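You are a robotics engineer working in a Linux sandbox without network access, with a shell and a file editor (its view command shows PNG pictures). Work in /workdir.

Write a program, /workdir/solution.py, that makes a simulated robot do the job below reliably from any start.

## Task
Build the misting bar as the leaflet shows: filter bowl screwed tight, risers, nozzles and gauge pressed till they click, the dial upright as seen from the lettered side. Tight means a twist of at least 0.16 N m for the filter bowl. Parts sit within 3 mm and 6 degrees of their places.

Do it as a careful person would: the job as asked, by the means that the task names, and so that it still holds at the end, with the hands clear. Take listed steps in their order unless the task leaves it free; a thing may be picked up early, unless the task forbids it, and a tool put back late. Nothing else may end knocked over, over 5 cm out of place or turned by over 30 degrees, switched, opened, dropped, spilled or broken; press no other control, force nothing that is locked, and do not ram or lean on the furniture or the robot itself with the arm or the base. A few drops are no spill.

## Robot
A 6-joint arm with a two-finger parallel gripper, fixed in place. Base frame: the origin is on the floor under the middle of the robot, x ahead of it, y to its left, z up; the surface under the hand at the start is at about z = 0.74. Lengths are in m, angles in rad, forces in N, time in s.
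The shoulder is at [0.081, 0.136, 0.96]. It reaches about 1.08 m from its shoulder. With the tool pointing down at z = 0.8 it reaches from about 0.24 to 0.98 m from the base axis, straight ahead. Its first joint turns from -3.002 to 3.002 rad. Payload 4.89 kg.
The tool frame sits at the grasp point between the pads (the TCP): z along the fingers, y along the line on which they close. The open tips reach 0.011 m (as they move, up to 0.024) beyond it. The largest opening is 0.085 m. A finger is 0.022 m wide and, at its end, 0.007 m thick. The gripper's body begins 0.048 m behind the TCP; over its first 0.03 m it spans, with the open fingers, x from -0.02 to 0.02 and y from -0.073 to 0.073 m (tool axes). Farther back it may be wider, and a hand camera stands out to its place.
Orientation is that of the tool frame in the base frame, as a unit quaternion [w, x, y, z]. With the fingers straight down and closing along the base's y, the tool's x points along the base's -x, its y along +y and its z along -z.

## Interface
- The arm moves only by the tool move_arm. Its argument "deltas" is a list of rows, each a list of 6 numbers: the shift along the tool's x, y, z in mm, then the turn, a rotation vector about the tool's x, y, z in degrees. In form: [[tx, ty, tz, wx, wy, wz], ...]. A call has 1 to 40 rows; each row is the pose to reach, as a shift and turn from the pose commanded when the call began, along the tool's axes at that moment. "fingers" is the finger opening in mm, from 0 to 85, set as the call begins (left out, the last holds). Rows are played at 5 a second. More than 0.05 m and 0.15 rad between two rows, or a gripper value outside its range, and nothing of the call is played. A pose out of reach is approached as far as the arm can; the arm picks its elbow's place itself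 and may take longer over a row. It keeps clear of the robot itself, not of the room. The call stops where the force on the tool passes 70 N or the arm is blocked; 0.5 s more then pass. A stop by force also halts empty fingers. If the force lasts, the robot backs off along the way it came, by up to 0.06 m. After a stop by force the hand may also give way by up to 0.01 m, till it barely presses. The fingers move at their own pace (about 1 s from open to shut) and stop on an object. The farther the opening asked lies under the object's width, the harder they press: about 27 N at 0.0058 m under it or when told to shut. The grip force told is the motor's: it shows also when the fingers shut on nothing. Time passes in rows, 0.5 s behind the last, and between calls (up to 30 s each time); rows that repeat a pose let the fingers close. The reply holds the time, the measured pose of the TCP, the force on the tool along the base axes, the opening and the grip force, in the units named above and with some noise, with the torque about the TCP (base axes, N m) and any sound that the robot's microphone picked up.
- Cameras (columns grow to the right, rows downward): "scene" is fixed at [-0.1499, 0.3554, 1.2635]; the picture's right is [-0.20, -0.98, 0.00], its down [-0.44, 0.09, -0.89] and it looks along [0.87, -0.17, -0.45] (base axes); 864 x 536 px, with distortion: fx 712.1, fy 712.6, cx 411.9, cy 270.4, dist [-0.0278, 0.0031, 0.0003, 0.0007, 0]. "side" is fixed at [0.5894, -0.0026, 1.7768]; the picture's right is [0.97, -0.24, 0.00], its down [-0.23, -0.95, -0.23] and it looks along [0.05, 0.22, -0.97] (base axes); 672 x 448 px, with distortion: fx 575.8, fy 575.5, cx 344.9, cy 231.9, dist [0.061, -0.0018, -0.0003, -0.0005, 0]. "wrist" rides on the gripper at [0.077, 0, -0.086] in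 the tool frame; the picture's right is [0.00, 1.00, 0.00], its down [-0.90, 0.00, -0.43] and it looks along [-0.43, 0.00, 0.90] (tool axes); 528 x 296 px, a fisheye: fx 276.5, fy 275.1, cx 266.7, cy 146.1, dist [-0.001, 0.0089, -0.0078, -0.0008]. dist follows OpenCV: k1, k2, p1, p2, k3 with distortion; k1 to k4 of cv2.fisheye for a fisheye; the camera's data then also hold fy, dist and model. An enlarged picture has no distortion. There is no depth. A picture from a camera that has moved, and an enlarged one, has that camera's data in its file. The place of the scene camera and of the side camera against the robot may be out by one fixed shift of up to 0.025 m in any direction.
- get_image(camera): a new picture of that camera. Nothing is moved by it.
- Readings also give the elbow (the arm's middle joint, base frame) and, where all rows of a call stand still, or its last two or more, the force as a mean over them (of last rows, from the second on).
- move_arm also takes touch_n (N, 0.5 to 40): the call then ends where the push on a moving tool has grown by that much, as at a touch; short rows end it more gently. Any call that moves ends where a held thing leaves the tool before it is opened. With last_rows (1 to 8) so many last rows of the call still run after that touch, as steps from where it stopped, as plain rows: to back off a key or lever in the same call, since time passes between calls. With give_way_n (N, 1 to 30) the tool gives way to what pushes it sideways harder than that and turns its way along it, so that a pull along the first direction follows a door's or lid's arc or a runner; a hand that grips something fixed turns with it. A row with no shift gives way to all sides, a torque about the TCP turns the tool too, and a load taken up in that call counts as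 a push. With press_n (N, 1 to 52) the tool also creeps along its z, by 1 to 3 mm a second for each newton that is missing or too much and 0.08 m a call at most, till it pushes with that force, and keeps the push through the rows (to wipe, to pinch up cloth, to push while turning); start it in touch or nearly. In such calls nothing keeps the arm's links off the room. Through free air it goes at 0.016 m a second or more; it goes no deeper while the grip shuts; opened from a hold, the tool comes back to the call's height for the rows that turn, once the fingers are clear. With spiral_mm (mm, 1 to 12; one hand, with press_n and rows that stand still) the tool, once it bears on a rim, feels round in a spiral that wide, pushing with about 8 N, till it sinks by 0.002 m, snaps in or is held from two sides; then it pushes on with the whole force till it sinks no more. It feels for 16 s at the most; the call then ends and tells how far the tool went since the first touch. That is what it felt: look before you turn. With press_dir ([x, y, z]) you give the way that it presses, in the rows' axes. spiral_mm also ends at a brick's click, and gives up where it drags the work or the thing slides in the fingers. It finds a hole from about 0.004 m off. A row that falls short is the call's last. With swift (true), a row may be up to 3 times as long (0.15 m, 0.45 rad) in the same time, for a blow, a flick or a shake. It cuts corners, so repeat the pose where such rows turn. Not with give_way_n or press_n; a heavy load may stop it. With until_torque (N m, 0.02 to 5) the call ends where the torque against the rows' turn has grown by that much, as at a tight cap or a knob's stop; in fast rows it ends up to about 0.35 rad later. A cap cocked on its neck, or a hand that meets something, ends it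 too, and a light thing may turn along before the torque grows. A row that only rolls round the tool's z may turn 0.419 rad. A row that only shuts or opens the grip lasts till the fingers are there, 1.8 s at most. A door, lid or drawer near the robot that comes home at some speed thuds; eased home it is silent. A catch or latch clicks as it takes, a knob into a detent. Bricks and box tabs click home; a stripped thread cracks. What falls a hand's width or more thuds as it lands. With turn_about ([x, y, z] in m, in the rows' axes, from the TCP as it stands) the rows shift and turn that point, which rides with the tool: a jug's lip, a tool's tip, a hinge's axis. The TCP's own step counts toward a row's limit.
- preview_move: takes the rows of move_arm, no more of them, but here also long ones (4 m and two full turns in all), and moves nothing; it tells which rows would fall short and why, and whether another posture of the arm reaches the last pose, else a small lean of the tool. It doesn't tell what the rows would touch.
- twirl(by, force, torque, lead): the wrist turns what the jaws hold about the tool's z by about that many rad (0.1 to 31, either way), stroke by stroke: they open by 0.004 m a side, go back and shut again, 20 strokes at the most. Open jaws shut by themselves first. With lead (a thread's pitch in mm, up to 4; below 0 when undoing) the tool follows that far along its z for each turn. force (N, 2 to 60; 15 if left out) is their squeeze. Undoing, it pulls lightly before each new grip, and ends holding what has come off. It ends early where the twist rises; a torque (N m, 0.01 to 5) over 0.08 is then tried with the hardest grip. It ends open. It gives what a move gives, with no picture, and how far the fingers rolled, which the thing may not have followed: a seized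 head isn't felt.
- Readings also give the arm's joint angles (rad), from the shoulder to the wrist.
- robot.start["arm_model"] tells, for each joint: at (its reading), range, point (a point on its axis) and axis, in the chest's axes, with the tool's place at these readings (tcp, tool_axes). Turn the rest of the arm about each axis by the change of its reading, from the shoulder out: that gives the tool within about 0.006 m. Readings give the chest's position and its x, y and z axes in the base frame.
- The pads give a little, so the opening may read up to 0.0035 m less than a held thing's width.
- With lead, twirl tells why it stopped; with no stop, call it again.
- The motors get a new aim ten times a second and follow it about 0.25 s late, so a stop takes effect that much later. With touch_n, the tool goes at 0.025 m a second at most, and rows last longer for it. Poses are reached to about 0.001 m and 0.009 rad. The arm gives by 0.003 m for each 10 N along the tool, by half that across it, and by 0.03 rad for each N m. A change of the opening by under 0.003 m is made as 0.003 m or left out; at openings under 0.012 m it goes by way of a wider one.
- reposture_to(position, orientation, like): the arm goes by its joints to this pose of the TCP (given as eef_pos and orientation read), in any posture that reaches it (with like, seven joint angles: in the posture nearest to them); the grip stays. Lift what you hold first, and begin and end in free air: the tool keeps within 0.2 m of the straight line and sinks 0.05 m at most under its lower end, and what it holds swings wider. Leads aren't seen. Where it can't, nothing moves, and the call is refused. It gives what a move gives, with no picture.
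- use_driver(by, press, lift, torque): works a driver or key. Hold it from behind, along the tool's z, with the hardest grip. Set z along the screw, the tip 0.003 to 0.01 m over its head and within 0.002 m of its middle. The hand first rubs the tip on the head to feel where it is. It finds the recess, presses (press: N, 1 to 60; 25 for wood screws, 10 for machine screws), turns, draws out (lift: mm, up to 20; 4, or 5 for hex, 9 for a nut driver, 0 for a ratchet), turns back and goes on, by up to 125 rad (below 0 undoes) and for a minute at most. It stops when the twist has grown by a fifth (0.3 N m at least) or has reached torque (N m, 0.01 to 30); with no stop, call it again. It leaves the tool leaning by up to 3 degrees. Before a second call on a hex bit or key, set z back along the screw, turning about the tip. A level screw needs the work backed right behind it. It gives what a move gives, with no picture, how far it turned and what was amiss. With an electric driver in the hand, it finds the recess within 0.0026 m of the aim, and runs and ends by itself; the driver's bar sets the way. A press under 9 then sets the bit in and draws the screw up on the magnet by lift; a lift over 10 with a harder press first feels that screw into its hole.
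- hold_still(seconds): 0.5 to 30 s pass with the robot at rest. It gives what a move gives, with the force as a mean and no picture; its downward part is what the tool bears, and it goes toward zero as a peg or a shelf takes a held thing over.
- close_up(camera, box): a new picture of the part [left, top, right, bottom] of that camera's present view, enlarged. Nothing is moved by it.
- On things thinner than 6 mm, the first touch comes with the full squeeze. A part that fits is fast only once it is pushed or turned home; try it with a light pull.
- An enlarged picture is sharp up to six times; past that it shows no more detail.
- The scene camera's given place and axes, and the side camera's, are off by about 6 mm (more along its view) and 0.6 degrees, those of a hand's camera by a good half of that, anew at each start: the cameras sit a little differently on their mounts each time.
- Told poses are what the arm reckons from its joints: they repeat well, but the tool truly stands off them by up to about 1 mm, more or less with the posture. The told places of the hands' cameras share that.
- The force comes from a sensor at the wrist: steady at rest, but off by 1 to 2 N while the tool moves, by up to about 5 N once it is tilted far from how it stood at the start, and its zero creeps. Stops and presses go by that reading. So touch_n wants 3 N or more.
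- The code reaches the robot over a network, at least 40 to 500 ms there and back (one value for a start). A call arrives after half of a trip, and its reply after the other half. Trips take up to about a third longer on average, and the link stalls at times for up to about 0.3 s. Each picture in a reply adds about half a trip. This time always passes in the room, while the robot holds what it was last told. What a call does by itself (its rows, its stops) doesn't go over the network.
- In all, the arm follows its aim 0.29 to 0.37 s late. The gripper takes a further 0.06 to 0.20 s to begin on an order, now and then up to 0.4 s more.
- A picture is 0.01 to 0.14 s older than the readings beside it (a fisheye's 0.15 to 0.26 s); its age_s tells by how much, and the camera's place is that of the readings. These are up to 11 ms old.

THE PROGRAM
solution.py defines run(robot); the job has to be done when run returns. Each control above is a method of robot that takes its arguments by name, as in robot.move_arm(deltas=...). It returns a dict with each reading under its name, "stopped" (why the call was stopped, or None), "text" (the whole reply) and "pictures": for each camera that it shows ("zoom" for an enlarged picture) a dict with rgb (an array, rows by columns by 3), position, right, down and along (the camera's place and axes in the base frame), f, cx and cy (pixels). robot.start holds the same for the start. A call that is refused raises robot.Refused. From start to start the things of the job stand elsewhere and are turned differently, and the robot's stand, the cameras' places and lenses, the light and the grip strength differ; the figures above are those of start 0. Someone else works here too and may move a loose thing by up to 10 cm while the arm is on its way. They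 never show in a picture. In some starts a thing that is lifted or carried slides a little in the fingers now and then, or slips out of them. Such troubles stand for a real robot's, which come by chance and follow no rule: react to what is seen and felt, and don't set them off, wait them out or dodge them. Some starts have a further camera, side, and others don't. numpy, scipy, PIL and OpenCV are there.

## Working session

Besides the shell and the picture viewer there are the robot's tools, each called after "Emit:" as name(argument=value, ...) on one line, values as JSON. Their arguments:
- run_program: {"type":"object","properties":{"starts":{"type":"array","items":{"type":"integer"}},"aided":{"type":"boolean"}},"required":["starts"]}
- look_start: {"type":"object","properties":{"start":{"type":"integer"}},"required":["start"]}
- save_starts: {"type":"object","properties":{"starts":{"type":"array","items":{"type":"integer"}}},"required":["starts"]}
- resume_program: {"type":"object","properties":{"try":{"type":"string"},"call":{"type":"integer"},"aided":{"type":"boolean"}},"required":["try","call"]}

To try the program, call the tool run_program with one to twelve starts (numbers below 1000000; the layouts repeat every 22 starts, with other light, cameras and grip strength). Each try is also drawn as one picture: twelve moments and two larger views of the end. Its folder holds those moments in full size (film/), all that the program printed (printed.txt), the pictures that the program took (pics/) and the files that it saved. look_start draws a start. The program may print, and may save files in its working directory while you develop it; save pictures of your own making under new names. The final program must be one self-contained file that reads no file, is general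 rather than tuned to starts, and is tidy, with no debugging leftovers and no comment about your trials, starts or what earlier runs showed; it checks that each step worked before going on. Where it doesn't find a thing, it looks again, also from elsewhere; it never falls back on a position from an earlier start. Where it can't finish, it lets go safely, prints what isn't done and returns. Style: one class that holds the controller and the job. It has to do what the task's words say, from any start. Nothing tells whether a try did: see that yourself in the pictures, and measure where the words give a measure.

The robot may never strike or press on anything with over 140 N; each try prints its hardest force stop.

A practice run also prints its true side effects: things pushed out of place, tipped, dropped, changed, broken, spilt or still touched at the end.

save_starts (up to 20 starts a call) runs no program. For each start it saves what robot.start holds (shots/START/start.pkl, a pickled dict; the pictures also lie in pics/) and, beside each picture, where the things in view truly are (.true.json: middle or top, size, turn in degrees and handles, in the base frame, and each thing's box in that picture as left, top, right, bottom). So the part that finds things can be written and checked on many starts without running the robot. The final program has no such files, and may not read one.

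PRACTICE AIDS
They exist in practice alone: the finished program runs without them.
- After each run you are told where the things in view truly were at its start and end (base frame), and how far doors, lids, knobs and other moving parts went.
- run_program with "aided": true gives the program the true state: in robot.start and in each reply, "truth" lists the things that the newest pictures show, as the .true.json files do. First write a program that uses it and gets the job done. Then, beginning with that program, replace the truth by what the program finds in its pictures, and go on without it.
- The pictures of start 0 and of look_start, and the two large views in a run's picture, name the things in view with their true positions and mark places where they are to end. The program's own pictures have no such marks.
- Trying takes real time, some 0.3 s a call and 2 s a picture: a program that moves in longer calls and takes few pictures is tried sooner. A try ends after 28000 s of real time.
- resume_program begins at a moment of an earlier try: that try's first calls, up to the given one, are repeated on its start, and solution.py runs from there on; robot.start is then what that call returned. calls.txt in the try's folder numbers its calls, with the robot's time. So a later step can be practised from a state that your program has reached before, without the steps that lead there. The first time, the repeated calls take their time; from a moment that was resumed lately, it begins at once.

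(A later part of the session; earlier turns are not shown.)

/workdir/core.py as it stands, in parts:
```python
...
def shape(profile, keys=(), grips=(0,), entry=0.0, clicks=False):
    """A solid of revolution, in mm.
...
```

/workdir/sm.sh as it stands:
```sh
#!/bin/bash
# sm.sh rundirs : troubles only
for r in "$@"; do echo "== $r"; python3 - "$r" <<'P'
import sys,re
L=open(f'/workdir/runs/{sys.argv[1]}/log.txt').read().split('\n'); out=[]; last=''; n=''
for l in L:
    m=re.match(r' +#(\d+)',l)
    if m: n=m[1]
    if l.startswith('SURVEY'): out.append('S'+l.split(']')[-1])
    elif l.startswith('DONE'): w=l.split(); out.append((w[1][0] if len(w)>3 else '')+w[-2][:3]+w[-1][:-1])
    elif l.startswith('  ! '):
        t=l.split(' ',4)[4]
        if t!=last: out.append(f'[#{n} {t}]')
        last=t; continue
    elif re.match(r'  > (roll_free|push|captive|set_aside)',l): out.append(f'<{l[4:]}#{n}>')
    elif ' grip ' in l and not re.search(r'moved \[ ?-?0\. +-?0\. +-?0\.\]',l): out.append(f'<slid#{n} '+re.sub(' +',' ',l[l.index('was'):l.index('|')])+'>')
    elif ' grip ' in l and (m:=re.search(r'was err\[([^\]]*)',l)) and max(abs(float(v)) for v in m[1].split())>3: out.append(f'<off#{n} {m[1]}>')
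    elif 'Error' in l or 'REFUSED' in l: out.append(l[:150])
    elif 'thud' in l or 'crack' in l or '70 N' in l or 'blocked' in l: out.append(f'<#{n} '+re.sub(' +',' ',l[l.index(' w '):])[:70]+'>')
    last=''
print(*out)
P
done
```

Emit:
run_program(starts=[1,3,13,10,2,8,20,21], aided=true)

```text
start 1: the program ran to its end; ended at 1026 s after 508 calls; force stops 0; side effects: none; picture: runs/024_start1/film.png
truly, at the start (base frame, m): nozzle strainer middle [0.325, 0.75, 0.752], turned 90.0 degrees; nozzle strainer middle [0.394, 0.751, 0.752], turned 36.0 degrees; nozzle strainer middle [0.444, 0.676, 0.759], turned -45.0 degrees; nozzle strainer middle [0.611, 0.616, 0.752], turned -27.0 degrees; filter cartridge middle [0.661, 0.757, 0.763], turned -107.0 degrees; blue riser middle [0.258, 0.7, 0.799], turned 0.0 degrees; blue mist nozzle middle [0.032, 0.853, 0.751], turned -95.0 degrees; red riser middle [0.154, 0.7, 0.784], turned 0.0 degrees; red mist nozzle middle [0.196, 0.882, 0.751], turned 3.0 degrees; green riser middle [0.206, 0.7, 0.807], turned 0.0 degrees; green mist nozzle middle [0.101, 0.819, 0.751], turned -38.0 degrees; yellow riser middle [0.31, 0.7, 0.792], turned 0.0 degrees; yellow mist nozzle middle [0.173, 0.831, 0.751], turned 88.0 degrees; pressure gauge middle [0.353, 0.638, 0.761], turned 167.0 degrees; filter bowl middle [0.683, 0.833, 0.762], turned 13.0 degrees; air cone middle [-0.246, 0.675, 0.764], turned 0.0 degrees
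truly, at the end (base frame, m): nozzle strainer middle [0.389, 0.831, 0.889], turned 119.0 degrees; nozzle strainer middle [0.279, 0.83, 0.874], turned 46.0 degrees; nozzle strainer middle [0.334, 0.83, 0.844], turned -33.0 degrees; nozzle strainer middle [0.444, 0.83, 0.859], turned -27.0 degrees; filter cartridge middle [0.566, 0.831, 0.809], turned -92.0 degrees; blue riser middle [0.279, 0.83, 0.828], turned 0.0 degrees; blue mist nozzle middle [0.279, 0.83, 0.881], turned 99.0 degrees; red riser middle [0.334, 0.83, 0.813], turned -15.0 degrees; red mist nozzle middle [0.334, 0.83, 0.851], turned -71.0 degrees; green riser middle [0.389, 0.83, 0.835], turned -75.0 degrees; green mist nozzle middle [0.389, 0.83, 0.896], turned -114.0 degrees; yellow riser middle [0.444, 0.83, 0.82], turned 0.0 degrees; yellow mist nozzle middle [0.444, 0.83, 0.866], turned -80.0 degrees; pressure gauge middle [0.502, 0.83, 0.799], turned -1.0 degrees; filter bowl middle [0.566, 0.83, 0.809], turned -154.0 degrees; misting manifold middle [0.431, 0.83, 0.77], turned 0.0 degrees
gauge: its dial cannot be read
The misting bar is built.
calls 508 pics 101 clock 1026 real 1101 cpu 76

start 3: the program ran to its end; ended at 758 s after 399 calls; force stops 0; side effects: none; picture: runs/024_start3/film.png
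truly, at the start (base frame, m): nozzle strainer middle [0.347, -0.737, 0.752], turned -16.0 degrees; nozzle strainer middle [0.223, -0.758, 0.752], turned 78.0 degrees; nozzle strainer middle [0.365, -0.42, 0.752], turned -66.0 degrees; nozzle strainer middle [0.26, -0.794, 0.752], turned 18.0 degrees; filter cartridge middle [0.266, -0.337, 0.763], turned -102.0 degrees; blue riser middle [0.419, -0.288, 0.799], turned -135.0 degrees; blue mist nozzle middle [0.645, -0.373, 0.751], turned -121.0 degrees; red riser middle [0.492, -0.215, 0.784], turned -135.0 degrees; red mist nozzle middle [0.345, -0.27, 0.751], turned 91.0 degrees; green riser middle [0.455, -0.252, 0.807], turned -135.0 degrees; green mist nozzle middle [0.514, -0.305, 0.751], turned 63.0 degrees; yellow riser middle [0.382, -0.325, 0.792], turned -135.0 degrees; yellow mist nozzle middle [0.478, -0.595, 0.751], turned -20.0 degrees; pressure gauge middle [0.63, -0.278, 0.761], turned -90.0 degrees; filter bowl middle [0.125, -0.591, 0.762], turned 137.0 degrees; pumice jug middle [0.599, -0.117, 0.803], turned 135.0 degrees
truly, at the end (base frame, m): nozzle strainer middle [0.417, -0.473, 0.889], turned -1.0 degrees; nozzle strainer middle [0.379, -0.512, 0.859], turned 96.0 degrees; nozzle strainer middle [0.456, -0.434, 0.844], turned -49.0 degrees; nozzle strainer middle [0.495, -0.396, 0.874], turned 48.0 degrees; filter cartridge middle [0.292, -0.598, 0.809], turned -103.0 degrees; blue riser middle [0.495, -0.396, 0.828], turned -137.0 degrees; blue mist nozzle middle [0.496, -0.395, 0.881], turned -30.0 degrees; red riser middle [0.457, -0.434, 0.813], turned -150.0 degrees; red mist nozzle middle [0.456, -0.434, 0.852], turned 139.0 degrees; green riser middle [0.418, -0.473, 0.835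], turned -150.0 degrees; green mist nozzle middle [0.418, -0.473, 0.897], turned -87.0 degrees; yellow riser middle [0.379, -0.512, 0.82], turned -152.0 degrees; yellow mist nozzle middle [0.379, -0.512, 0.866], turned 161.0 degrees; pressure gauge middle [0.338, -0.553, 0.799], turned -135.0 degrees; filter bowl middle [0.293, -0.599, 0.809], turned 128.0 degrees; misting manifold middle [0.388, -0.503, 0.77], turned -135.0 degrees
blue nozzle: it is not where it was
The misting bar is built.
calls 399 pics 100 clock 758 real 835 cpu 66

start 13: the program ran to its end; ended at 745 s after 390 calls; force stops 0; side effects: none; picture: runs/024_start13/film.png
truly, at the start (base frame, m): nozzle strainer middle [0.251, -0.381, 0.752], turned -137.0 degrees; nozzle strainer middle [0.457, -0.572, 0.752], turned -69.0 degrees; nozzle strainer middle [0.104, -0.523, 0.752], turned -12.0 degrees; nozzle strainer middle [0.155, -0.926, 0.752], turned -153.0 degrees; filter cartridge middle [0.037, -0.623, 0.763], turned -129.0 degrees; blue riser middle [0.277, -0.501, 0.799], turned -135.0 degrees; blue mist nozzle middle [0.485, -0.507, 0.751], turned 9.0 degrees; red riser middle [0.351, -0.427, 0.784], turned -135.0 degrees; red mist nozzle middle [0.523, -0.578, 0.751], turned -54.0 degrees; green riser middle [0.314, -0.464, 0.807], turned -135.0 degrees; green mist nozzle middle [0.345, -0.806, 0.751], turned 65.0 degrees; yellow riser middle [0.241, -0.537, 0.792], turned -135.0 degrees; yellow mist nozzle middle [0.61, -0.715, 0.751], turned -58.0 degrees; pressure gauge middle [0.375, -0.755, 0.761], turned 55.0 degrees; filter bowl middle [0.071, -0.895, 0.762], turned 96.0 degrees; misting manifold middle [0.247, -0.715, 0.77], turned -135.0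 degrees
truly, at the end (base frame, m): nozzle strainer middle [0.355, -0.607, 0.874], turned -84.0 degrees; nozzle strainer middle [0.316, -0.646, 0.844], turned 3.0 degrees; nozzle strainer middle [0.238, -0.724, 0.859], turned -137.0 degrees; filter cartridge middle [0.151, -0.81, 0.809], turned -114.0 degrees; blue riser middle [0.354, -0.607, 0.828], turned -135.0 degrees; blue mist nozzle middle [0.354, -0.607, 0.881], turned 157.0 degrees; red riser middle [0.315, -0.646, 0.813], turned -150.0 degrees; red mist nozzle middle [0.315, -0.646, 0.851], turned 108.0 degrees; green riser middle [0.276, -0.685, 0.835], turned -135.0 degrees; green mist nozzle middle [0.276, -0.685, 0.896], turned -160.0 degrees; yellow riser middle [0.237, -0.724, 0.82], turned -135.0 degrees; yellow mist nozzle middle [0.237, -0.723, 0.866], turned 162.0 degrees; pressure gauge middle [0.196, -0.765, 0.799], turned -136.0 degrees; filter bowl middle [0.151, -0.81, 0.809], turned 96.0 degrees; misting manifold middle [0.246, -0.715, 0.77], turned -135.0 degrees; leaflet middle [0.399, -0.961, 0.873], turned -137.0 degrees
gauge: it is not where it was
The misting bar is built.
calls 390 pics 98 clock 745 real 854 cpu 74

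start 10: the program ran to its end; ended at 862 s after 420 calls; force stops 0; side effects: none; picture: runs/024_start10/film.png
truly, at the start (base frame, m): nozzle strainer middle [0.281, 0.851, 0.752], turned -120.0 degrees; nozzle strainer middle [0.795, 0.741, 0.752], turned 85.0 degrees; nozzle strainer middle [0.639, 0.523, 0.752], turned -83.0 degrees; nozzle strainer middle [0.429, 0.632, 0.752], turned 22.0 degrees; filter cartridge middle [0.703, 0.796, 0.763], turned 90.0 degrees; blue riser middle [0.308, 0.6, 0.799], turned 0.0 degrees; blue mist nozzle middle [0.144, 0.572, 0.751], turned -114.0 degrees; red riser middle [0.204, 0.6, 0.784], turned 0.0 degrees; red mist nozzle middle [0.075, 0.757, 0.751], turned 19.0 degrees; green riser middle [0.256, 0.6, 0.807], turned 0.0 degrees; green mist nozzle middle [0.405, 0.538, 0.751], turned -16.0 degrees; yellow riser middle [0.36, 0.6, 0.792], turned 0.0 degrees; yellow mist nozzle middle [0.33, 0.859, 0.751], turned -92.0 degrees; pressure gauge middle [0.522, 0.851, 0.761], turned 8.0 degrees; filter bowl middle [0.388, 0.838, 0.762], turned -81.0 degrees; pumice jug middle [0.059, 0.606, 0.803], turned -90.0 degrees
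truly, at the end (base frame, m): nozzle strainer middle [0.439, 0.73, 0.889], turned -130.0 degrees; nozzle strainer middle [0.328, 0.73, 0.874], turned 105.0 degrees; nozzle strainer middle [0.494, 0.731, 0.859], turned -68.0 degrees; nozzle strainer middle [0.384, 0.73, 0.844], turned 23.0 degrees; filter cartridge middle [0.616, 0.731, 0.809], turned 90.0 degrees; blue riser middle [0.329, 0.73, 0.828], turned 0.0 degrees; blue mist nozzle middle [0.329, 0.73, 0.881], turned -77.0 degrees; red riser middle [0.384, 0.73, 0.813], turned 0.0 degrees; red mist nozzle middle [0.384, 0.73, 0.851], turned 169.0 degrees; green riser middle [0.439, 0.73, 0.835], turned 0.0 degrees; green mist nozzle middle [0.439, 0.73, 0.896], turned -121.0 degrees; yellow riser middle [0.494, 0.73, 0.82], turned 0.0 degrees; yellow mist nozzle middle [0.494, 0.73, 0.866], turned 177.0 degrees; pressure gauge middle [0.552, 0.73, 0.799], turned 0.0 degrees; filter bowl middle [0.616, 0.73, 0.809], turned -126.0 degrees; misting manifold middle [0.481, 0.73, 0.77], turned 0.0 degrees
red nozzle: the way is blocked
yellow nozzle: the fingers did not close on it
yellow nozzle: it is not where it was
blue nozzle: it is not where it was
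The misting bar is built.
calls 420 pics 101 clock 862 real 935 cpu 79

start 2: the program ran to its end; ended at 756 s after 377 calls; force stops 0; side effects: none; picture: runs/024_start2/film.png
truly, at the start (base frame, m): nozzle strainer middle [0.659, 0.007, 0.752], turned 25.0 degrees; nozzle strainer middle [0.58, -0.281, 0.752], turned -64.0 degrees; nozzle strainer middle [0.778, -0.471, 0.752], turned -125.0 degrees; nozzle strainer middle [0.753, -0.568, 0.752], turned -37.0 degrees; filter cartridge middle [0.498, -0.413, 0.763], turned 165.0 degrees; blue riser middle [0.55, -0.058, 0.799], turned -90.0 degrees; blue mist nozzle middle [0.447, -0.046, 0.751], turned -77.0 degrees; red riser middle [0.55, 0.046, 0.784], turned -90.0 degrees; red mist nozzle middle [0.707, -0.009, 0.751], turned 100.0 degrees; green riser middle [0.55, -0.006, 0.807], turned -90.0 degrees; green mist nozzle middle [0.736, 0.064, 0.751], turned -160.0 degrees; yellow riser middle [0.55, -0.11, 0.792], turned -90.0 degrees; yellow mist nozzle middle [0.601, -0.04, 0.751], turned 82.0 degrees; pressure gauge middle [0.47, -0.114, 0.761], turned 152.0 degrees; filter bowl middle [0.563, -0.529, 0.762], turned 75.0 degrees; pumice jug middle [0.556, 0.191, 0.803], turned 180.0 degrees
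truly, at the end (base frame, m): nozzle strainer middle [0.68, -0.189, 0.889], turned 10.0 degrees; nozzle strainer middle [0.68, -0.134, 0.844], turned -48.0 degrees; nozzle strainer middle [0.68, -0.08, 0.874], turned -110.0 degrees; nozzle strainer middle [0.68, -0.244, 0.859], turned -22.0 degrees; filter cartridge middle [0.681, -0.367, 0.809], turned 180.0 degrees; blue riser middle [0.68, -0.079, 0.828], turned -89.0 degrees; blue mist nozzle middle [0.68, -0.08, 0.881], turned 171.0 degrees; red riser middle [0.68, -0.134, 0.813], turned -105.0 degrees; red mist nozzle middle [0.68, -0.134, 0.851], turned 172.0 degrees; green riser middle [0.68, -0.189, 0.835], turned -105.0 degrees; green mist nozzle middle [0.68, -0.189, 0.896], turned 126.0 degrees; yellow riser middle [0.68, -0.244, 0.82], turned -90.0 degrees; yellow mist nozzle middle [0.68, -0.244, 0.867], turned 167.0 degrees; pressure gauge middle [0.68, -0.302, 0.799], turned -90.0 degrees; filter bowl middle [0.68, -0.366, 0.809], turned -144.0 degrees; misting manifold middle [0.68, -0.232, 0.77], turned -90.0 degrees
yellow nozzle: the fingers did not close on it
yellow nozzle: it is not where it was
The misting bar is built.
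calls 377 pics 94 clock 756 real 839 cpu 61

start 8: the program ran to its end; ended at 750 s after 387 calls; force stops 0; side effects: none; picture: runs/024_start8/film.png
truly, at the start (base frame, m): nozzle strainer middle [0.486, -0.657, 0.752], turned -19.0 degrees; nozzle strainer middle [0.5, -0.345, 0.752], turned 29.0 degrees; nozzle strainer middle [0.573, -0.655, 0.752], turned -120.0 degrees; nozzle strainer middle [0.687, -0.606, 0.752], turned -129.0 degrees; filter cartridge middle [0.618, -0.577, 0.763], turned 37.0 degrees; blue riser middle [0.45, -0.158, 0.799], turned -90.0 degrees; blue mist nozzle middle [0.695, -0.145, 0.751], turned -139.0 degrees; red riser middle [0.45, -0.054, 0.784], turned -90.0 degrees; red mist nozzle middle [0.551, 0.0, 0.751], turned -98.0 degrees; green riser middle [0.45, -0.106, 0.807], turned -90.0 degrees; green mist nozzle middle [0.569, -0.057, 0.751], turned -140.0 degrees; yellow riser middle [0.45, -0.21, 0.792], turned -90.0 degrees; yellow mist nozzle middle [0.36, -0.313, 0.751], turned 50.0 degrees; pressure gauge middle [0.372, -0.168, 0.761], turned -96.0 degrees; filter bowl middle [0.403, -0.564, 0.762], turned -154.0 degrees; misting manifold middle [0.58, -0.332, 0.77], turned -90.0 degrees
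truly, at the end (base frame, m): nozzle strainer middle [0.58, -0.289, 0.889], turned 14.0 degrees; nozzle strainer middle [0.58, -0.234, 0.844], turned 44.0 degrees; nozzle strainer middle [0.581, -0.344, 0.859], turned -104.0 degrees; nozzle strainer middle [0.58, -0.179, 0.874], turned -114.0 degrees; filter cartridge middle [0.58, -0.466, 0.809], turned 38.0 degrees; blue riser middle [0.58, -0.179, 0.828], turned -90.0 degrees; blue mist nozzle middle [0.58, -0.179, 0.881], turned 28.0 degrees; red riser middle [0.58, -0.234, 0.813], turned -106.0 degrees; red mist nozzle middle [0.58, -0.234, 0.851], turned 172.0 degrees; green riser middle [0.58, -0.289, 0.835], turned -105.0 degrees; green mist nozzle middle [0.58, -0.289, 0.896], turned 130.0 degrees; yellow riser middle [0.58, -0.344, 0.82], turned -90.0 degrees; yellow mist nozzle middle [0.58, -0.344, 0.866], turned 175.0 degrees; pressure gauge middle [0.58, -0.402, 0.799], turned -90.0 degrees; filter bowl middle [0.58, -0.466, 0.809], turned 147.0 degrees; misting manifold middle [0.58, -0.331, 0.77], turned -90.0 degrees
gauge: the fingers did not close on it
gauge: it is not where it was
gauge: its dial cannot be read
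The misting bar is built.
calls 387 pics 100 clock 750 real 821 cpu 62

start 20: the program ran to its end; ended at 917 s after 414 calls; force stops 0; side effects: none; picture: runs/024_start20/film.png
truly, at the start (base frame, m): nozzle strainer middle [0.734, 0.722, 0.752], turned 121.0 degrees; nozzle strainer middle [0.54, 0.53, 0.752], turned -58.0 degrees; nozzle strainer middle [0.35, 0.547, 0.752], turned 127.0 degrees; nozzle strainer middle [0.396, 0.545, 0.752], turned -128.0 degrees; filter cartridge middle [0.756, 0.777, 0.763], turned 65.0 degrees; blue riser middle [0.308, 0.6, 0.799], turned 0.0 degrees; blue mist nozzle middle [0.184, 0.737, 0.751], turned 80.0 degrees; red riser middle [0.204, 0.6, 0.784], turned 0.0 degrees; red mist nozzle middle [0.258, 0.742, 0.751], turned -79.0 degrees; green riser middle [0.256, 0.6, 0.807], turned 0.0 degrees; green mist nozzle middle [0.139, 0.91, 0.751], turned 137.0 degrees; yellow riser middle [0.36, 0.6, 0.792], turned 0.0 degrees; yellow mist nozzle middle [0.156, 0.634, 0.751], turned 81.0 degrees; pressure gauge middle [0.491, 0.525, 0.761], turned 81.0 degrees; filter bowl middle [0.622, 0.536, 0.762], turned -42.0 degrees
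truly, at the end (base frame, m): nozzle strainer middle [0.329, 0.73, 0.874], turned 151.0 degrees; nozzle strainer middle [0.385, 0.73, 0.844], turned -43.0 degrees; nozzle strainer middle [0.495, 0.73, 0.859], turned 127.0 degrees; nozzle strainer middle [0.44, 0.73, 0.889], turned -128.0 degrees; filter cartridge middle [0.617, 0.73, 0.809], turned 66.0 degrees; blue riser middle [0.329, 0.73, 0.828], turned 0.0 degrees; blue mist nozzle middle [0.329, 0.73, 0.881], turned -85.0 degrees; red riser middle [0.384, 0.73, 0.813], turned -16.0 degrees; red mist nozzle middle [0.384, 0.73, 0.851], turned -65.0 degrees; green riser middle [0.439, 0.73, 0.835], turned 0.0 degrees; green mist nozzle middle [0.439, 0.73, 0.897], turned 132.0 degrees; yellow riser middle [0.494, 0.73, 0.82], turned 1.0 degrees; yellow mist nozzle middle [0.494, 0.73, 0.866], turned -37.0 degrees; pressure gauge middle [0.552, 0.73, 0.799], turned 0.0 degrees; filter bowl middle [0.616, 0.73, 0.809], turned -102.0 degrees; misting manifold middle [0.482, 0.73, 0.77], turned 0.0 degrees
The misting bar is built.
calls 414 pics 94 clock 917 real 963 cpu 68

start 21: the program ran to its end; ended at 837 s after 358 calls; force stops 0; side effects: none; picture: runs/024_start21/film.png
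truly, at the start (base frame, m): nozzle strainer middle [0.165, -0.479, 0.752], turned 162.0 degrees; nozzle strainer middle [0.528, -0.218, 0.752], turned -48.0 degrees; nozzle strainer middle [0.245, -0.476, 0.752], turned -75.0 degrees; nozzle strainer middle [0.218, -0.829, 0.752], turned 96.0 degrees; filter cartridge middle [0.3, -0.372, 0.763], turned -15.0 degrees; blue riser middle [0.419, -0.359, 0.799], turned -135.0 degrees; blue mist nozzle middle [0.538, -0.352, 0.751], turned -67.0 degrees; red riser middle [0.492, -0.286, 0.784], turned -135.0 degrees; red mist nozzle middle [0.359, -0.484, 0.751], turned 119.0 degrees; green riser middle [0.455, -0.322, 0.807], turned -135.0 degrees; green mist nozzle middle [0.493, -0.632, 0.751], turned 1.0 degrees; yellow riser middle [0.382, -0.396, 0.792], turned -135.0 degrees; yellow mist nozzle middle [0.572, -0.39, 0.751], turned -48.0 degrees; pressure gauge middle [0.573, -0.535, 0.761], turned -1.0 degrees; filter bowl middle [0.18, -0.75, 0.762], turned 110.0 degrees; misting manifold middle [0.388, -0.574, 0.77], turned -135.0 degrees
truly, at the end (base frame, m): nozzle strainer middle [0.496, -0.466, 0.874], turned -166.0 degrees; nozzle strainer middle [0.418, -0.544, 0.889], turned -77.0 degrees; nozzle strainer middle [0.457, -0.505, 0.844], turned -60.0 degrees; nozzle strainer middle [0.379, -0.582, 0.859], turned 110.0 degrees; filter cartridge middle [0.293, -0.669, 0.809], turned -15.0 degrees; blue riser middle [0.496, -0.466, 0.828], turned -135.0 degrees; blue mist nozzle middle [0.496, -0.466, 0.881], turned 114.0 degrees; red riser middle [0.457, -0.505, 0.813], turned -151.0 degrees; red mist nozzle middle [0.457, -0.505, 0.851], turned 151.0 degrees; green riser middle [0.418, -0.544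, 0.835], turned -150.0 degrees; green mist nozzle middle [0.418, -0.544, 0.896], turned -149.0 degrees; yellow riser middle [0.379, -0.583, 0.82], turned -134.0 degrees; yellow mist nozzle middle [0.379, -0.582, 0.866], turned 117.0 degrees; pressure gauge middle [0.338, -0.624, 0.799], turned -136.0 degrees; filter bowl middle [0.293, -0.669, 0.809], turned -72.0 degrees; misting manifold middle [0.388, -0.574, 0.77], turned -135.0 degrees
bowl: the fingers met something
bowl: it is not where it was
The misting bar is built.
calls 358 pics 90 clock 836 real 900 cpu 68
```

```bash
cd /workdir; ./sm.sh 024_start{1,3,13,10,2,8,20,21}; for r in 1 3 13 10 2 8 20 21; do echo -n "$r: "; grep "twist" runs/024_start$r/log.txt | tail -2 | tr '\n' ' '; awk '/> tighten/{f=1} f{print} /DONE bowl/{f=0}' runs/024_start$r/log.txt | grep -o "Tz [-0-9.]*" | tail -12 | cut -c4- | tr '\n' ' '; echo; done
```

```text
== 024_start1
S 15 racks 2 car49 bow319 [#219 its dial cannot be read] gau85 rris34 yris31 bris30 gris32 str29 str29 str28 str27 rnoz37 ynoz43 <roll_free#423> <roll_free#432> <roll_free#441> <roll_free#450> bnoz165 gnoz37
== 024_start3
S 15 racks 2 car52 bow180 gau48 rris29 yris27 bris27 gris28 str26 str27 str28 str27 rnoz56 ynoz58 [#351 it is not where it was] bnoz65 gnoz38
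== 024_start13
S 15 racks 2 car56 bow163 [#111 it is not where it was] gau67 rris30 yris28 bris27 gris28 str26 str26 str26 str25 rnoz34 ynoz71 bnoz58 gnoz36
== 024_start10
S 15 racks 2 car58 bow210 gau32 rris33 yris31 bris32 gris31 str28 str30 str38 str28 [#299 the way is blocked] rnoz39 [#320 the fingers did not close on it] [#324 it is not where it was] ynoz88 [#359 it is not where it was] bnoz96 gnoz38
== 024_start2
S 15 racks 2 car53 bow167 gau46 rris30 yris30 bris29 gris31 str28 str30 str29 str27 rnoz61 [#306 the fingers did not close on it] [#310 it is not where it was] ynoz73 bnoz37 gnoz39
== 024_start8
S 15 racks 2 car45 bow158 [#113 the fingers did not close on it] [#117 it is not where it was] [#135 its dial cannot be read] <set_aside#137> gau129 rris30 yris28 bris28 gris29 str27 str28 str29 str29 rnoz35 ynoz34 bnoz44 gnoz36
== 024_start20
S 15 racks 2 car52 bow208 gau53 rris35 yris34 bris32 gris33 str31 str31 str31 str30 rnoz77 ynoz43 bnoz39 <roll_free#366> <roll_free#376> gnoz136
== 024_start21
S 15 racks 2 car62 [#55 the fingers met something] [#59 it is not where it was] bow224 <off#137 -0.2  0.2  4.7> gau45 rris37 yris35 bris34 gris35 str34 str34 str34 str36 rnoz42 ynoz44 bnoz41 gnoz43
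1:       twist 0.67       twist -0.16 0.03 0.04 0.08 -0.29 0.26 0.78 0.75 -0.07 -0.06 -0.1 -0.1 -0.05 
3:       twist 0.3       twist 0.02 0.01 0.05 -0.22 0.3 0.3 0.33 0.31 0.03 0.03 0.01 0.01 0.02 
13:       twist 0.29       twist -0.01 0.0 -0.31 0.27 0.27 0.29 0.28 0.28 -0.02 -0.02 -0.03 -0.02 -0.03 
10:       twist 0.65       twist -0.03 -0.04 -0.05 -0.29 0.26 0.25 0.41 0.6 -0.03 -0.07 -0.07 -0.07 -0.03 
2:       twist 0.27       twist 0.02 0.01 -0.01 0.03 -0.24 0.28 0.31 0.26 0.01 0.01 -0.01 -0.01 0.0 
8:       twist 0.2       twist -0.03 0.05 -0.28 0.26 0.32 0.29 0.29 0.22 -0.01 -0.01 -0.01 -0.02 -0.01 
20:       twist 0.39       twist -0.24 0.19 -0.34 0.25 0.24 0.27 0.64 0.56 -0.06 -0.06 -0.06 -0.06 -0.05 
21:       twist 0.22       twist -0.01 0.03 -0.26 0.3 0.31 0.31 0.3 0.25 0.01 0.02 0.0 0.01 0.01 
```

View /workdir/runs/024_start13/film.png

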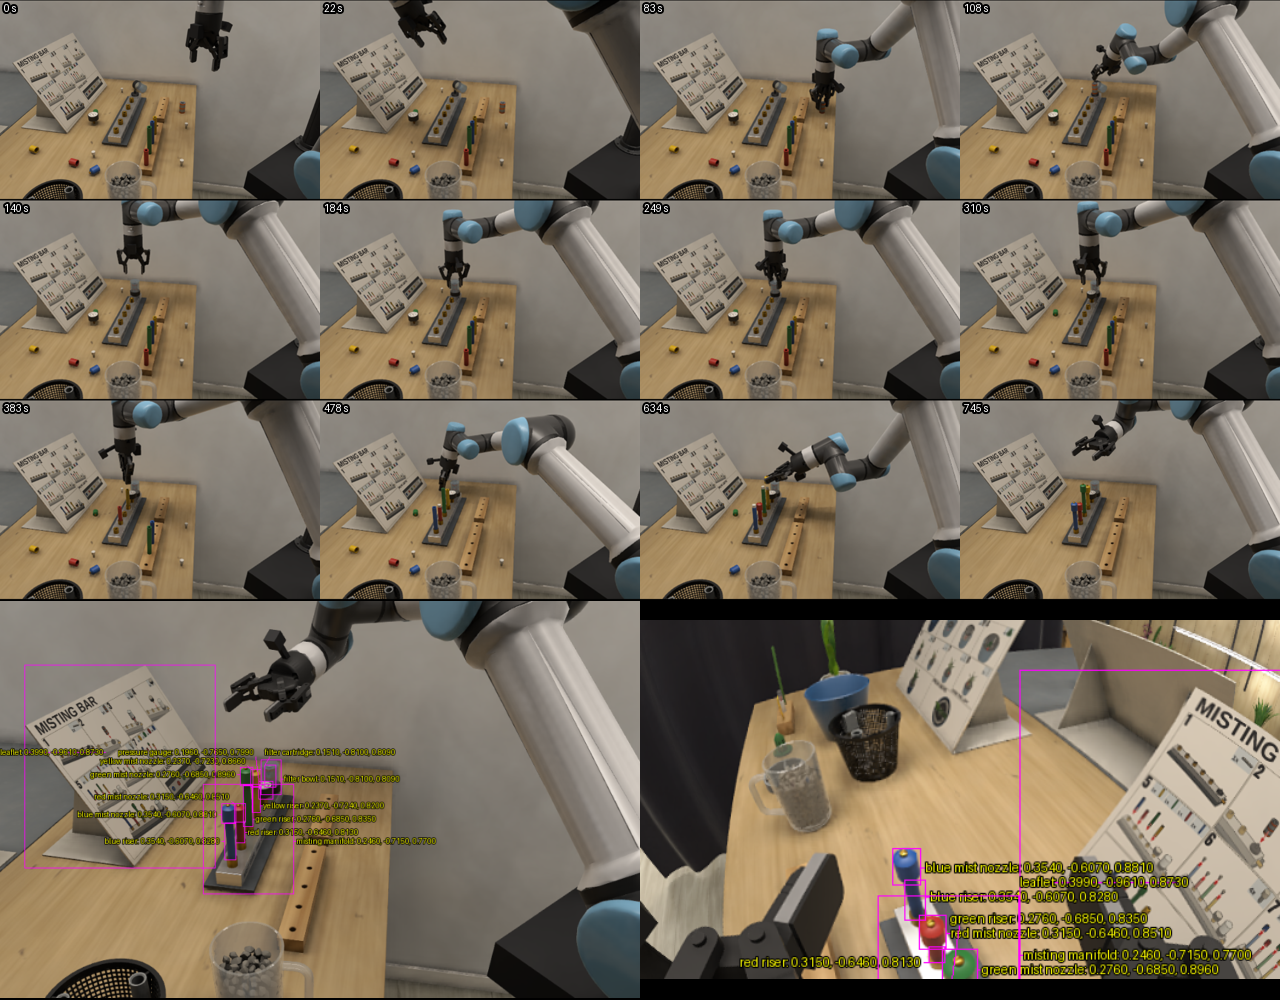

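```bash
cd /workdir; show(){ awk -v a="#$2 " -v b="#$3 " 'index($0,a){f=1} f{print} index($0,b){exit}' runs/024_start$1/log.txt | sed 's/  */ /g' | cut -c1-190; echo; }; show 8 108 152; show 10 294 303; show 21 50 57; ls runs/024_start8/ov | grep -E "01[2-5].*jpg" | tr '\n' ' '; ls runs/024_start1/ov | grep -E "02[12].*jpg" | tr '\n' ' '
```

```text
 #294 t606 n3 {'fingers': 85.0} [-414.8 71.4 104.7] F [-0.1 -0.9 0.3] Tz -0.07 w 85.2 
 study red nozzle foot[-420.9 22.5 10.7] ax[0.95 0.33 0. ] sc0.90 err[0.6 0.3 0.3] 0d
 plan merit 0.16 phi -30 tilt 60 open 36 0.1s
 > clasp
 #296 t609 n3 {'fingers': 35.6} [-404.1 28.5 82.1] F [-1.4 -0.7 0.9] Tz -0.02 w 35.2 
 #297 t612 n12 {'touch_n': 6.0} [-404.1 28.3 21.9] F [-2.3 -0.5 1.6] Tz 0.05 w 35.2 
 #298 t613 n1 {'fingers': 0.0} [-404.1 28.4 21.9] F [-1.6 0.6 1. ] Tz 0.18 w 21.6 
 #299 t615 n5 [-404.1 28.4 57.1] F [-1.3 -0.2 0.3] Tz 0.05 w 21.6 
 > insert
 > bring
 ! bring the way is blocked
 ! insert the way is blocked
 > back_off
 #300 t618 n5 [-404.2 27.9 117. ] F [-1.2 0.3 0.6] Tz 0.11 w 21.6 
 > insert
 > bring
 #301 t622 n19 [-108.3 1.4 153.7] F [ 0.7 1.1 -0.6] Tz -0.08 w 21.6 
 grip red nozzle foot[-97.3 -0.7 135.9] ax[0. 0. 1.] sc0.90 was err[ 0.9 -0. 0.6] 0d moved [0. 0. 0.] phi -30.0 err[ 0.9 -0. 0.6] 0d | still 0.89 best 0.90 err[ 1.6 -0.2 -0.1] 1d
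 #303 t624 n2 [-108.3 1.1 142.1] F [1.5 0. 0.4] Tz -0.01 w 21.6 

 #50 t121 n11 {'fingers': 85.0} [264.9 -41.9 87.5] F [-1.3 -0.8 -2.2] Tz 0.22 w 85.3 
 #52 t123 n3 {'fingers': 85.0} [223.6 -24. 107.1] F [-1.5 -1.4 -2.6] Tz 0.26 w 85.3 
 study bowl foot[284. 6.2 24.1] ax[-0.42 -0.91 -0.05] sc0.63 err[-1.4 -0.8 -0.3] 1d
 plan merit 0.53 phi 45 tilt 48 open 59 0.1s
 > clasp
 #54 t126 n3 {'fingers': 58.6} [262.3 -41.3 88.2] F [-1. -0.8 -2.8] Tz 0.17 w 58.3 
 #55 t129 n13 {'touch_n': 6.0} [261.9 -41.3 63.5] F [-1.2 -2. -0.9] Tz 0.2 w 58.3 STOP 8: touch 
 ! clasp the fingers met something
 ! pick the fingers met something
 > back_off
 #56 t131 n5 [261.5 -41.8 122.8] F [-1.1 -1. -2.8] Tz 0.2 w 58.3 
 > locate
 > pick
 plan merit 0.53 phi 45 tilt 48 open 59 0.1s
 #57 t132 n2 {'fingers': 85.0} [261.7 -41.7 88.2] F [-1.3 -0.8 -2.1] Tz 0.22 w 85.3 

0128_study.jpg 0130_study.jpg 0136_grip.jpg 0139_grip.jpg 0152_study.jpg 0154_study.jpg 0210_grip.jpg 0213_grip.jpg 0220_grip.jpg 0225_study.jpg 0227_study.jpg 
```

```bash
cd /workdir; show(){ awk -v a="#$2 " -v b="#$3 " 'index($0,a){f=1} f{print} index($0,b){exit}' runs/024_start$1/log.txt | sed 's/  */ /g' | cut -c1-190; echo; }; show 8 131 141;  show 1 209 228; show 21 135 140; rm -f pics/m.png; python3 - <<'P'
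import cv2,numpy as np,glob
fs=['024_start8/ov/0136_grip.jpg','024_start8/ov/0139_grip.jpg','024_start1/ov/0213_grip.jpg','024_start1/ov/0220_grip.jpg']
H=380
r=lambda x: cv2.resize(x,(int(x.shape[1]*H/x.shape[0]),H))
cv2.imwrite('/workdir/pics/m.png',np.hstack([r(cv2.imread('runs/'+f)) for f in fs]))
P
```

```text
 #131 t284 n3 {'fingers': 54.0} [-106.1 -225. 87. ] F [-1.4 0.6 -0.8] Tz -0.11 w 54.5 
 #132 t287 n13 {'touch_n': 6.0} [-106.5 -225.4 26.5] F [-1.1 0.6 -0.8] Tz -0.09 w 54.5 
 #133 t288 n1 {'fingers': 0.0} [-106.4 -225.4 26.6] F [-0.9 0.2 -0.2] Tz -0.06 w 39.3 
 #134 t290 n5 [-106.2 -225.1 61.6] F [-1.2 0.6 -2. ] Tz -0.14 w 39.3 
 > insert
 > bring
 #135 t295 n19 [ 66.5 -5.2 110.6] F [-0.8 -0.6 -0.5] Tz 0.07 w 39.3 
 grip gauge foot[69.8 0.4 72.1] ax[ 0. -0. 1.] sc0.58 was err[-0.9 0. 0.1] 1d moved [0. 0. 0.] phi -45.1 err[-0.9 0. 0.1] 1d | still 0.81 best 0.86 err[-0.9 0.2 -1.3] 1d
 ! insert its dial cannot be read
 > back_off
 #137 t297 n4 [ 66.7 -5.2 171.1] F [-0.5 -0.3 -1. ] Tz 0.01 w 39.3 
 > set_aside
 > lay_down
 > bring
 #138 t304 n29 [ 218.9 -198.3 56. ] F [ 0.9 -0.2 -0.7] Tz -0.03 w 39.3 
 grip gauge foot[ 246.6 -184.4 32.2] ax[-0.76 -0.44 0.47] sc0.58 was err[-1. 0.2 0.1] 40d moved [0. 0. 0.] phi -45.1 err[-1. 0.2 0.1] 40d | still 0.83 best 0.85 err[-0. 1. -1.] 40d
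 #140 t308 n14 {'touch_n': 3.0} [ 218.2 -197.6 31.4] F [ 0.6 -0.2 0.4] Tz -0.02 w 39.3 STOP 14: touch 
 > release
 #141 t310 n1 {'fingers': 50.0} [ 218.2 -197.6 31.4] F [ 0.6 -0.2 0.2] Tz -0.02 w 49.5 

 #209 t435 n11 [ 69.2 -1.7 112.5] F [-0.7 -0.2 -0.1] Tz -0.02 w 40.2 
 grip gauge foot[70.1 -0. 71.2] ax[ 0. -0. 1.] sc0.91 was err[-0.8 0.6 -0.8] 1d moved [0. 0. 0.] phi -15.1 err[-0.8 0.6 -0.8] 1d | still 0.86 best 0.87 err[-1. 0.9 -0.6] 1d
 dial -167.5
 #211 t437 n2 [ 69.9 -1.1 100.9] F [-0.2 -0.3 0.1] Tz 0.03 w 40.2 
 #212 t439 n6 {'touch_n': 5.0} [69.8 -2.5 83.1] F [-0.1 -1.3 -0.1] Tz 0.03 w 40.2 STOP 6: touch 
 > secure
 > set_dial
 grip gauge foot[70.7 -0.9 41.8] ax[ 0. -0. 1.] sc0.91 was err[-1.2 0.8 -1.2] 1d moved [0. 0. 0.] phi -15.1 err[-1.2 0.8 -1.2] 1d | still 0.87 best 0.87 err[-1.1 1. -0.8] 1d
 dial -167.5
 > release
 #214 t441 n1 {'fingers': 50.0} [69.1 -1.5 83.4] F [-0.5 -0.1 0.5] Tz 0.03 w 49.9 
 #215 t443 n4 [ 69.5 -1.4 143.8] F [0.1 0.2 0. ] Tz 0.0 w 49.9 
 > grip_to_turn
 > clasp
 #216 t445 n8 {'fingers': 52.0} [ 68.9 -5.3 137.9] F [-1.4 0.4 1.5] Tz -0.1 w 53.0 
 #217 t449 n13 {'touch_n': 6.0} [68.4 -6. 77.7] F [-1.2 0.1 1.6] Tz -0.07 w 53.0 
 #218 t451 n1 {'fingers': 0.0} [68.6 -6.2 77.8] F [-1.4 0.8 1.3] Tz -0.12 w 39.8 
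 #219 t454 n10 [65.1 -0.3 78. ] F [ 0.4 -4.7 2.9] Tz 0.21 w 39.8 
 grip gauge foot[71.8 -0.8 39.2] ax[-0.01 0. 1. ] sc0.91 was err[-0.3 1. -0.7] 0d moved [0. 0. 0.] phi -44.7 err[-0.3 1. -0.7] 0d | still 0.84 best 0.85 err[-2.6 1.1 -0.3] 1d
 ! set_dial its dial cannot be read
 ! secure its dial cannot be read
 > back_off
 > release
 #221 t456 n1 [65.1 -0.4 78. ] F [-0.6 -2.3 2.9] Tz 0.23 w 39.8 
 #222 t458 n1 {'fingers': 50.0} [65.1 -0.4 77.9] F [-1.3 -1.9 2.5] Tz 0.23 w 49.9 
 #223 t459 n4 [ 64.7 -0.8 137.9] F [-1.7 -1.8 2. ] Tz 0.23 w 49.9 
 > locate
 > secure
 > set_dial
 #224 t463 n13 {'fingers': 85.0} [ 94.3 -40.2 157. ] F [-0.1 0.2 -0.5] Tz 0.02 w 84.6 
 #226 t464 n3 {'fingers': 85.0} [ 55.2 -62.8 177. ] F [-0.2 0.8 -0.5] Tz 0.0 w 84.6 
 study gauge foot[70.2 -0.3 39. ] ax[-0.01 -0. 1. ] sc0.69 err[-2. 1.4 -1. ] 0d
 dial -92.9
 > grip_to_turn
 > clasp
 #228 t470 n20 {'fingers': 52.0} [ 68.6 -6.3 141.5] F [-0.8 0.1 0.2] Tz -0.03 w 51.9 

 #135 t370 n34 [ 70.2 0.4 108.6] F [-0.1 0.2 -0.9] Tz 0.03 w 39.2 
 #136 t372 n3 [70.8 -0.5 96.5] F [-0.4 0.1 -0.6] Tz 0.03 w 39.2 
 #137 t375 n7 {'touch_n': 5.0} [70.6 -0.1 80.9] F [-0.3 0.4 -0.5] Tz 0.03 w 39.2 STOP 7: touch 
 > secure
 > set_dial
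 grip gauge foot[70.7 -0. 44.4] ax[-0. 0. 1.] sc0.80 was err[-0.2 0.2 4.7] 0d moved [0. 0. 0.] phi 0.1 err[-0.2 0.2 4.7] 0d | still 0.83 best 0.86 err[-1.1 -0.2 -0.4] 0d
 dial 0.8
 #139 t379 n8 {'press_n': 22.0} [70.3 -0.4 79.8] F [-1.6 5.7 21. ] Tz 0.02 w 39.2 {'heard': 'snap'}
 > release
 #140 t380 n1 [70.3 -0.4 79.9] F [-0.3 -1.9 3.4] Tz 0.03 w 39.2 
```

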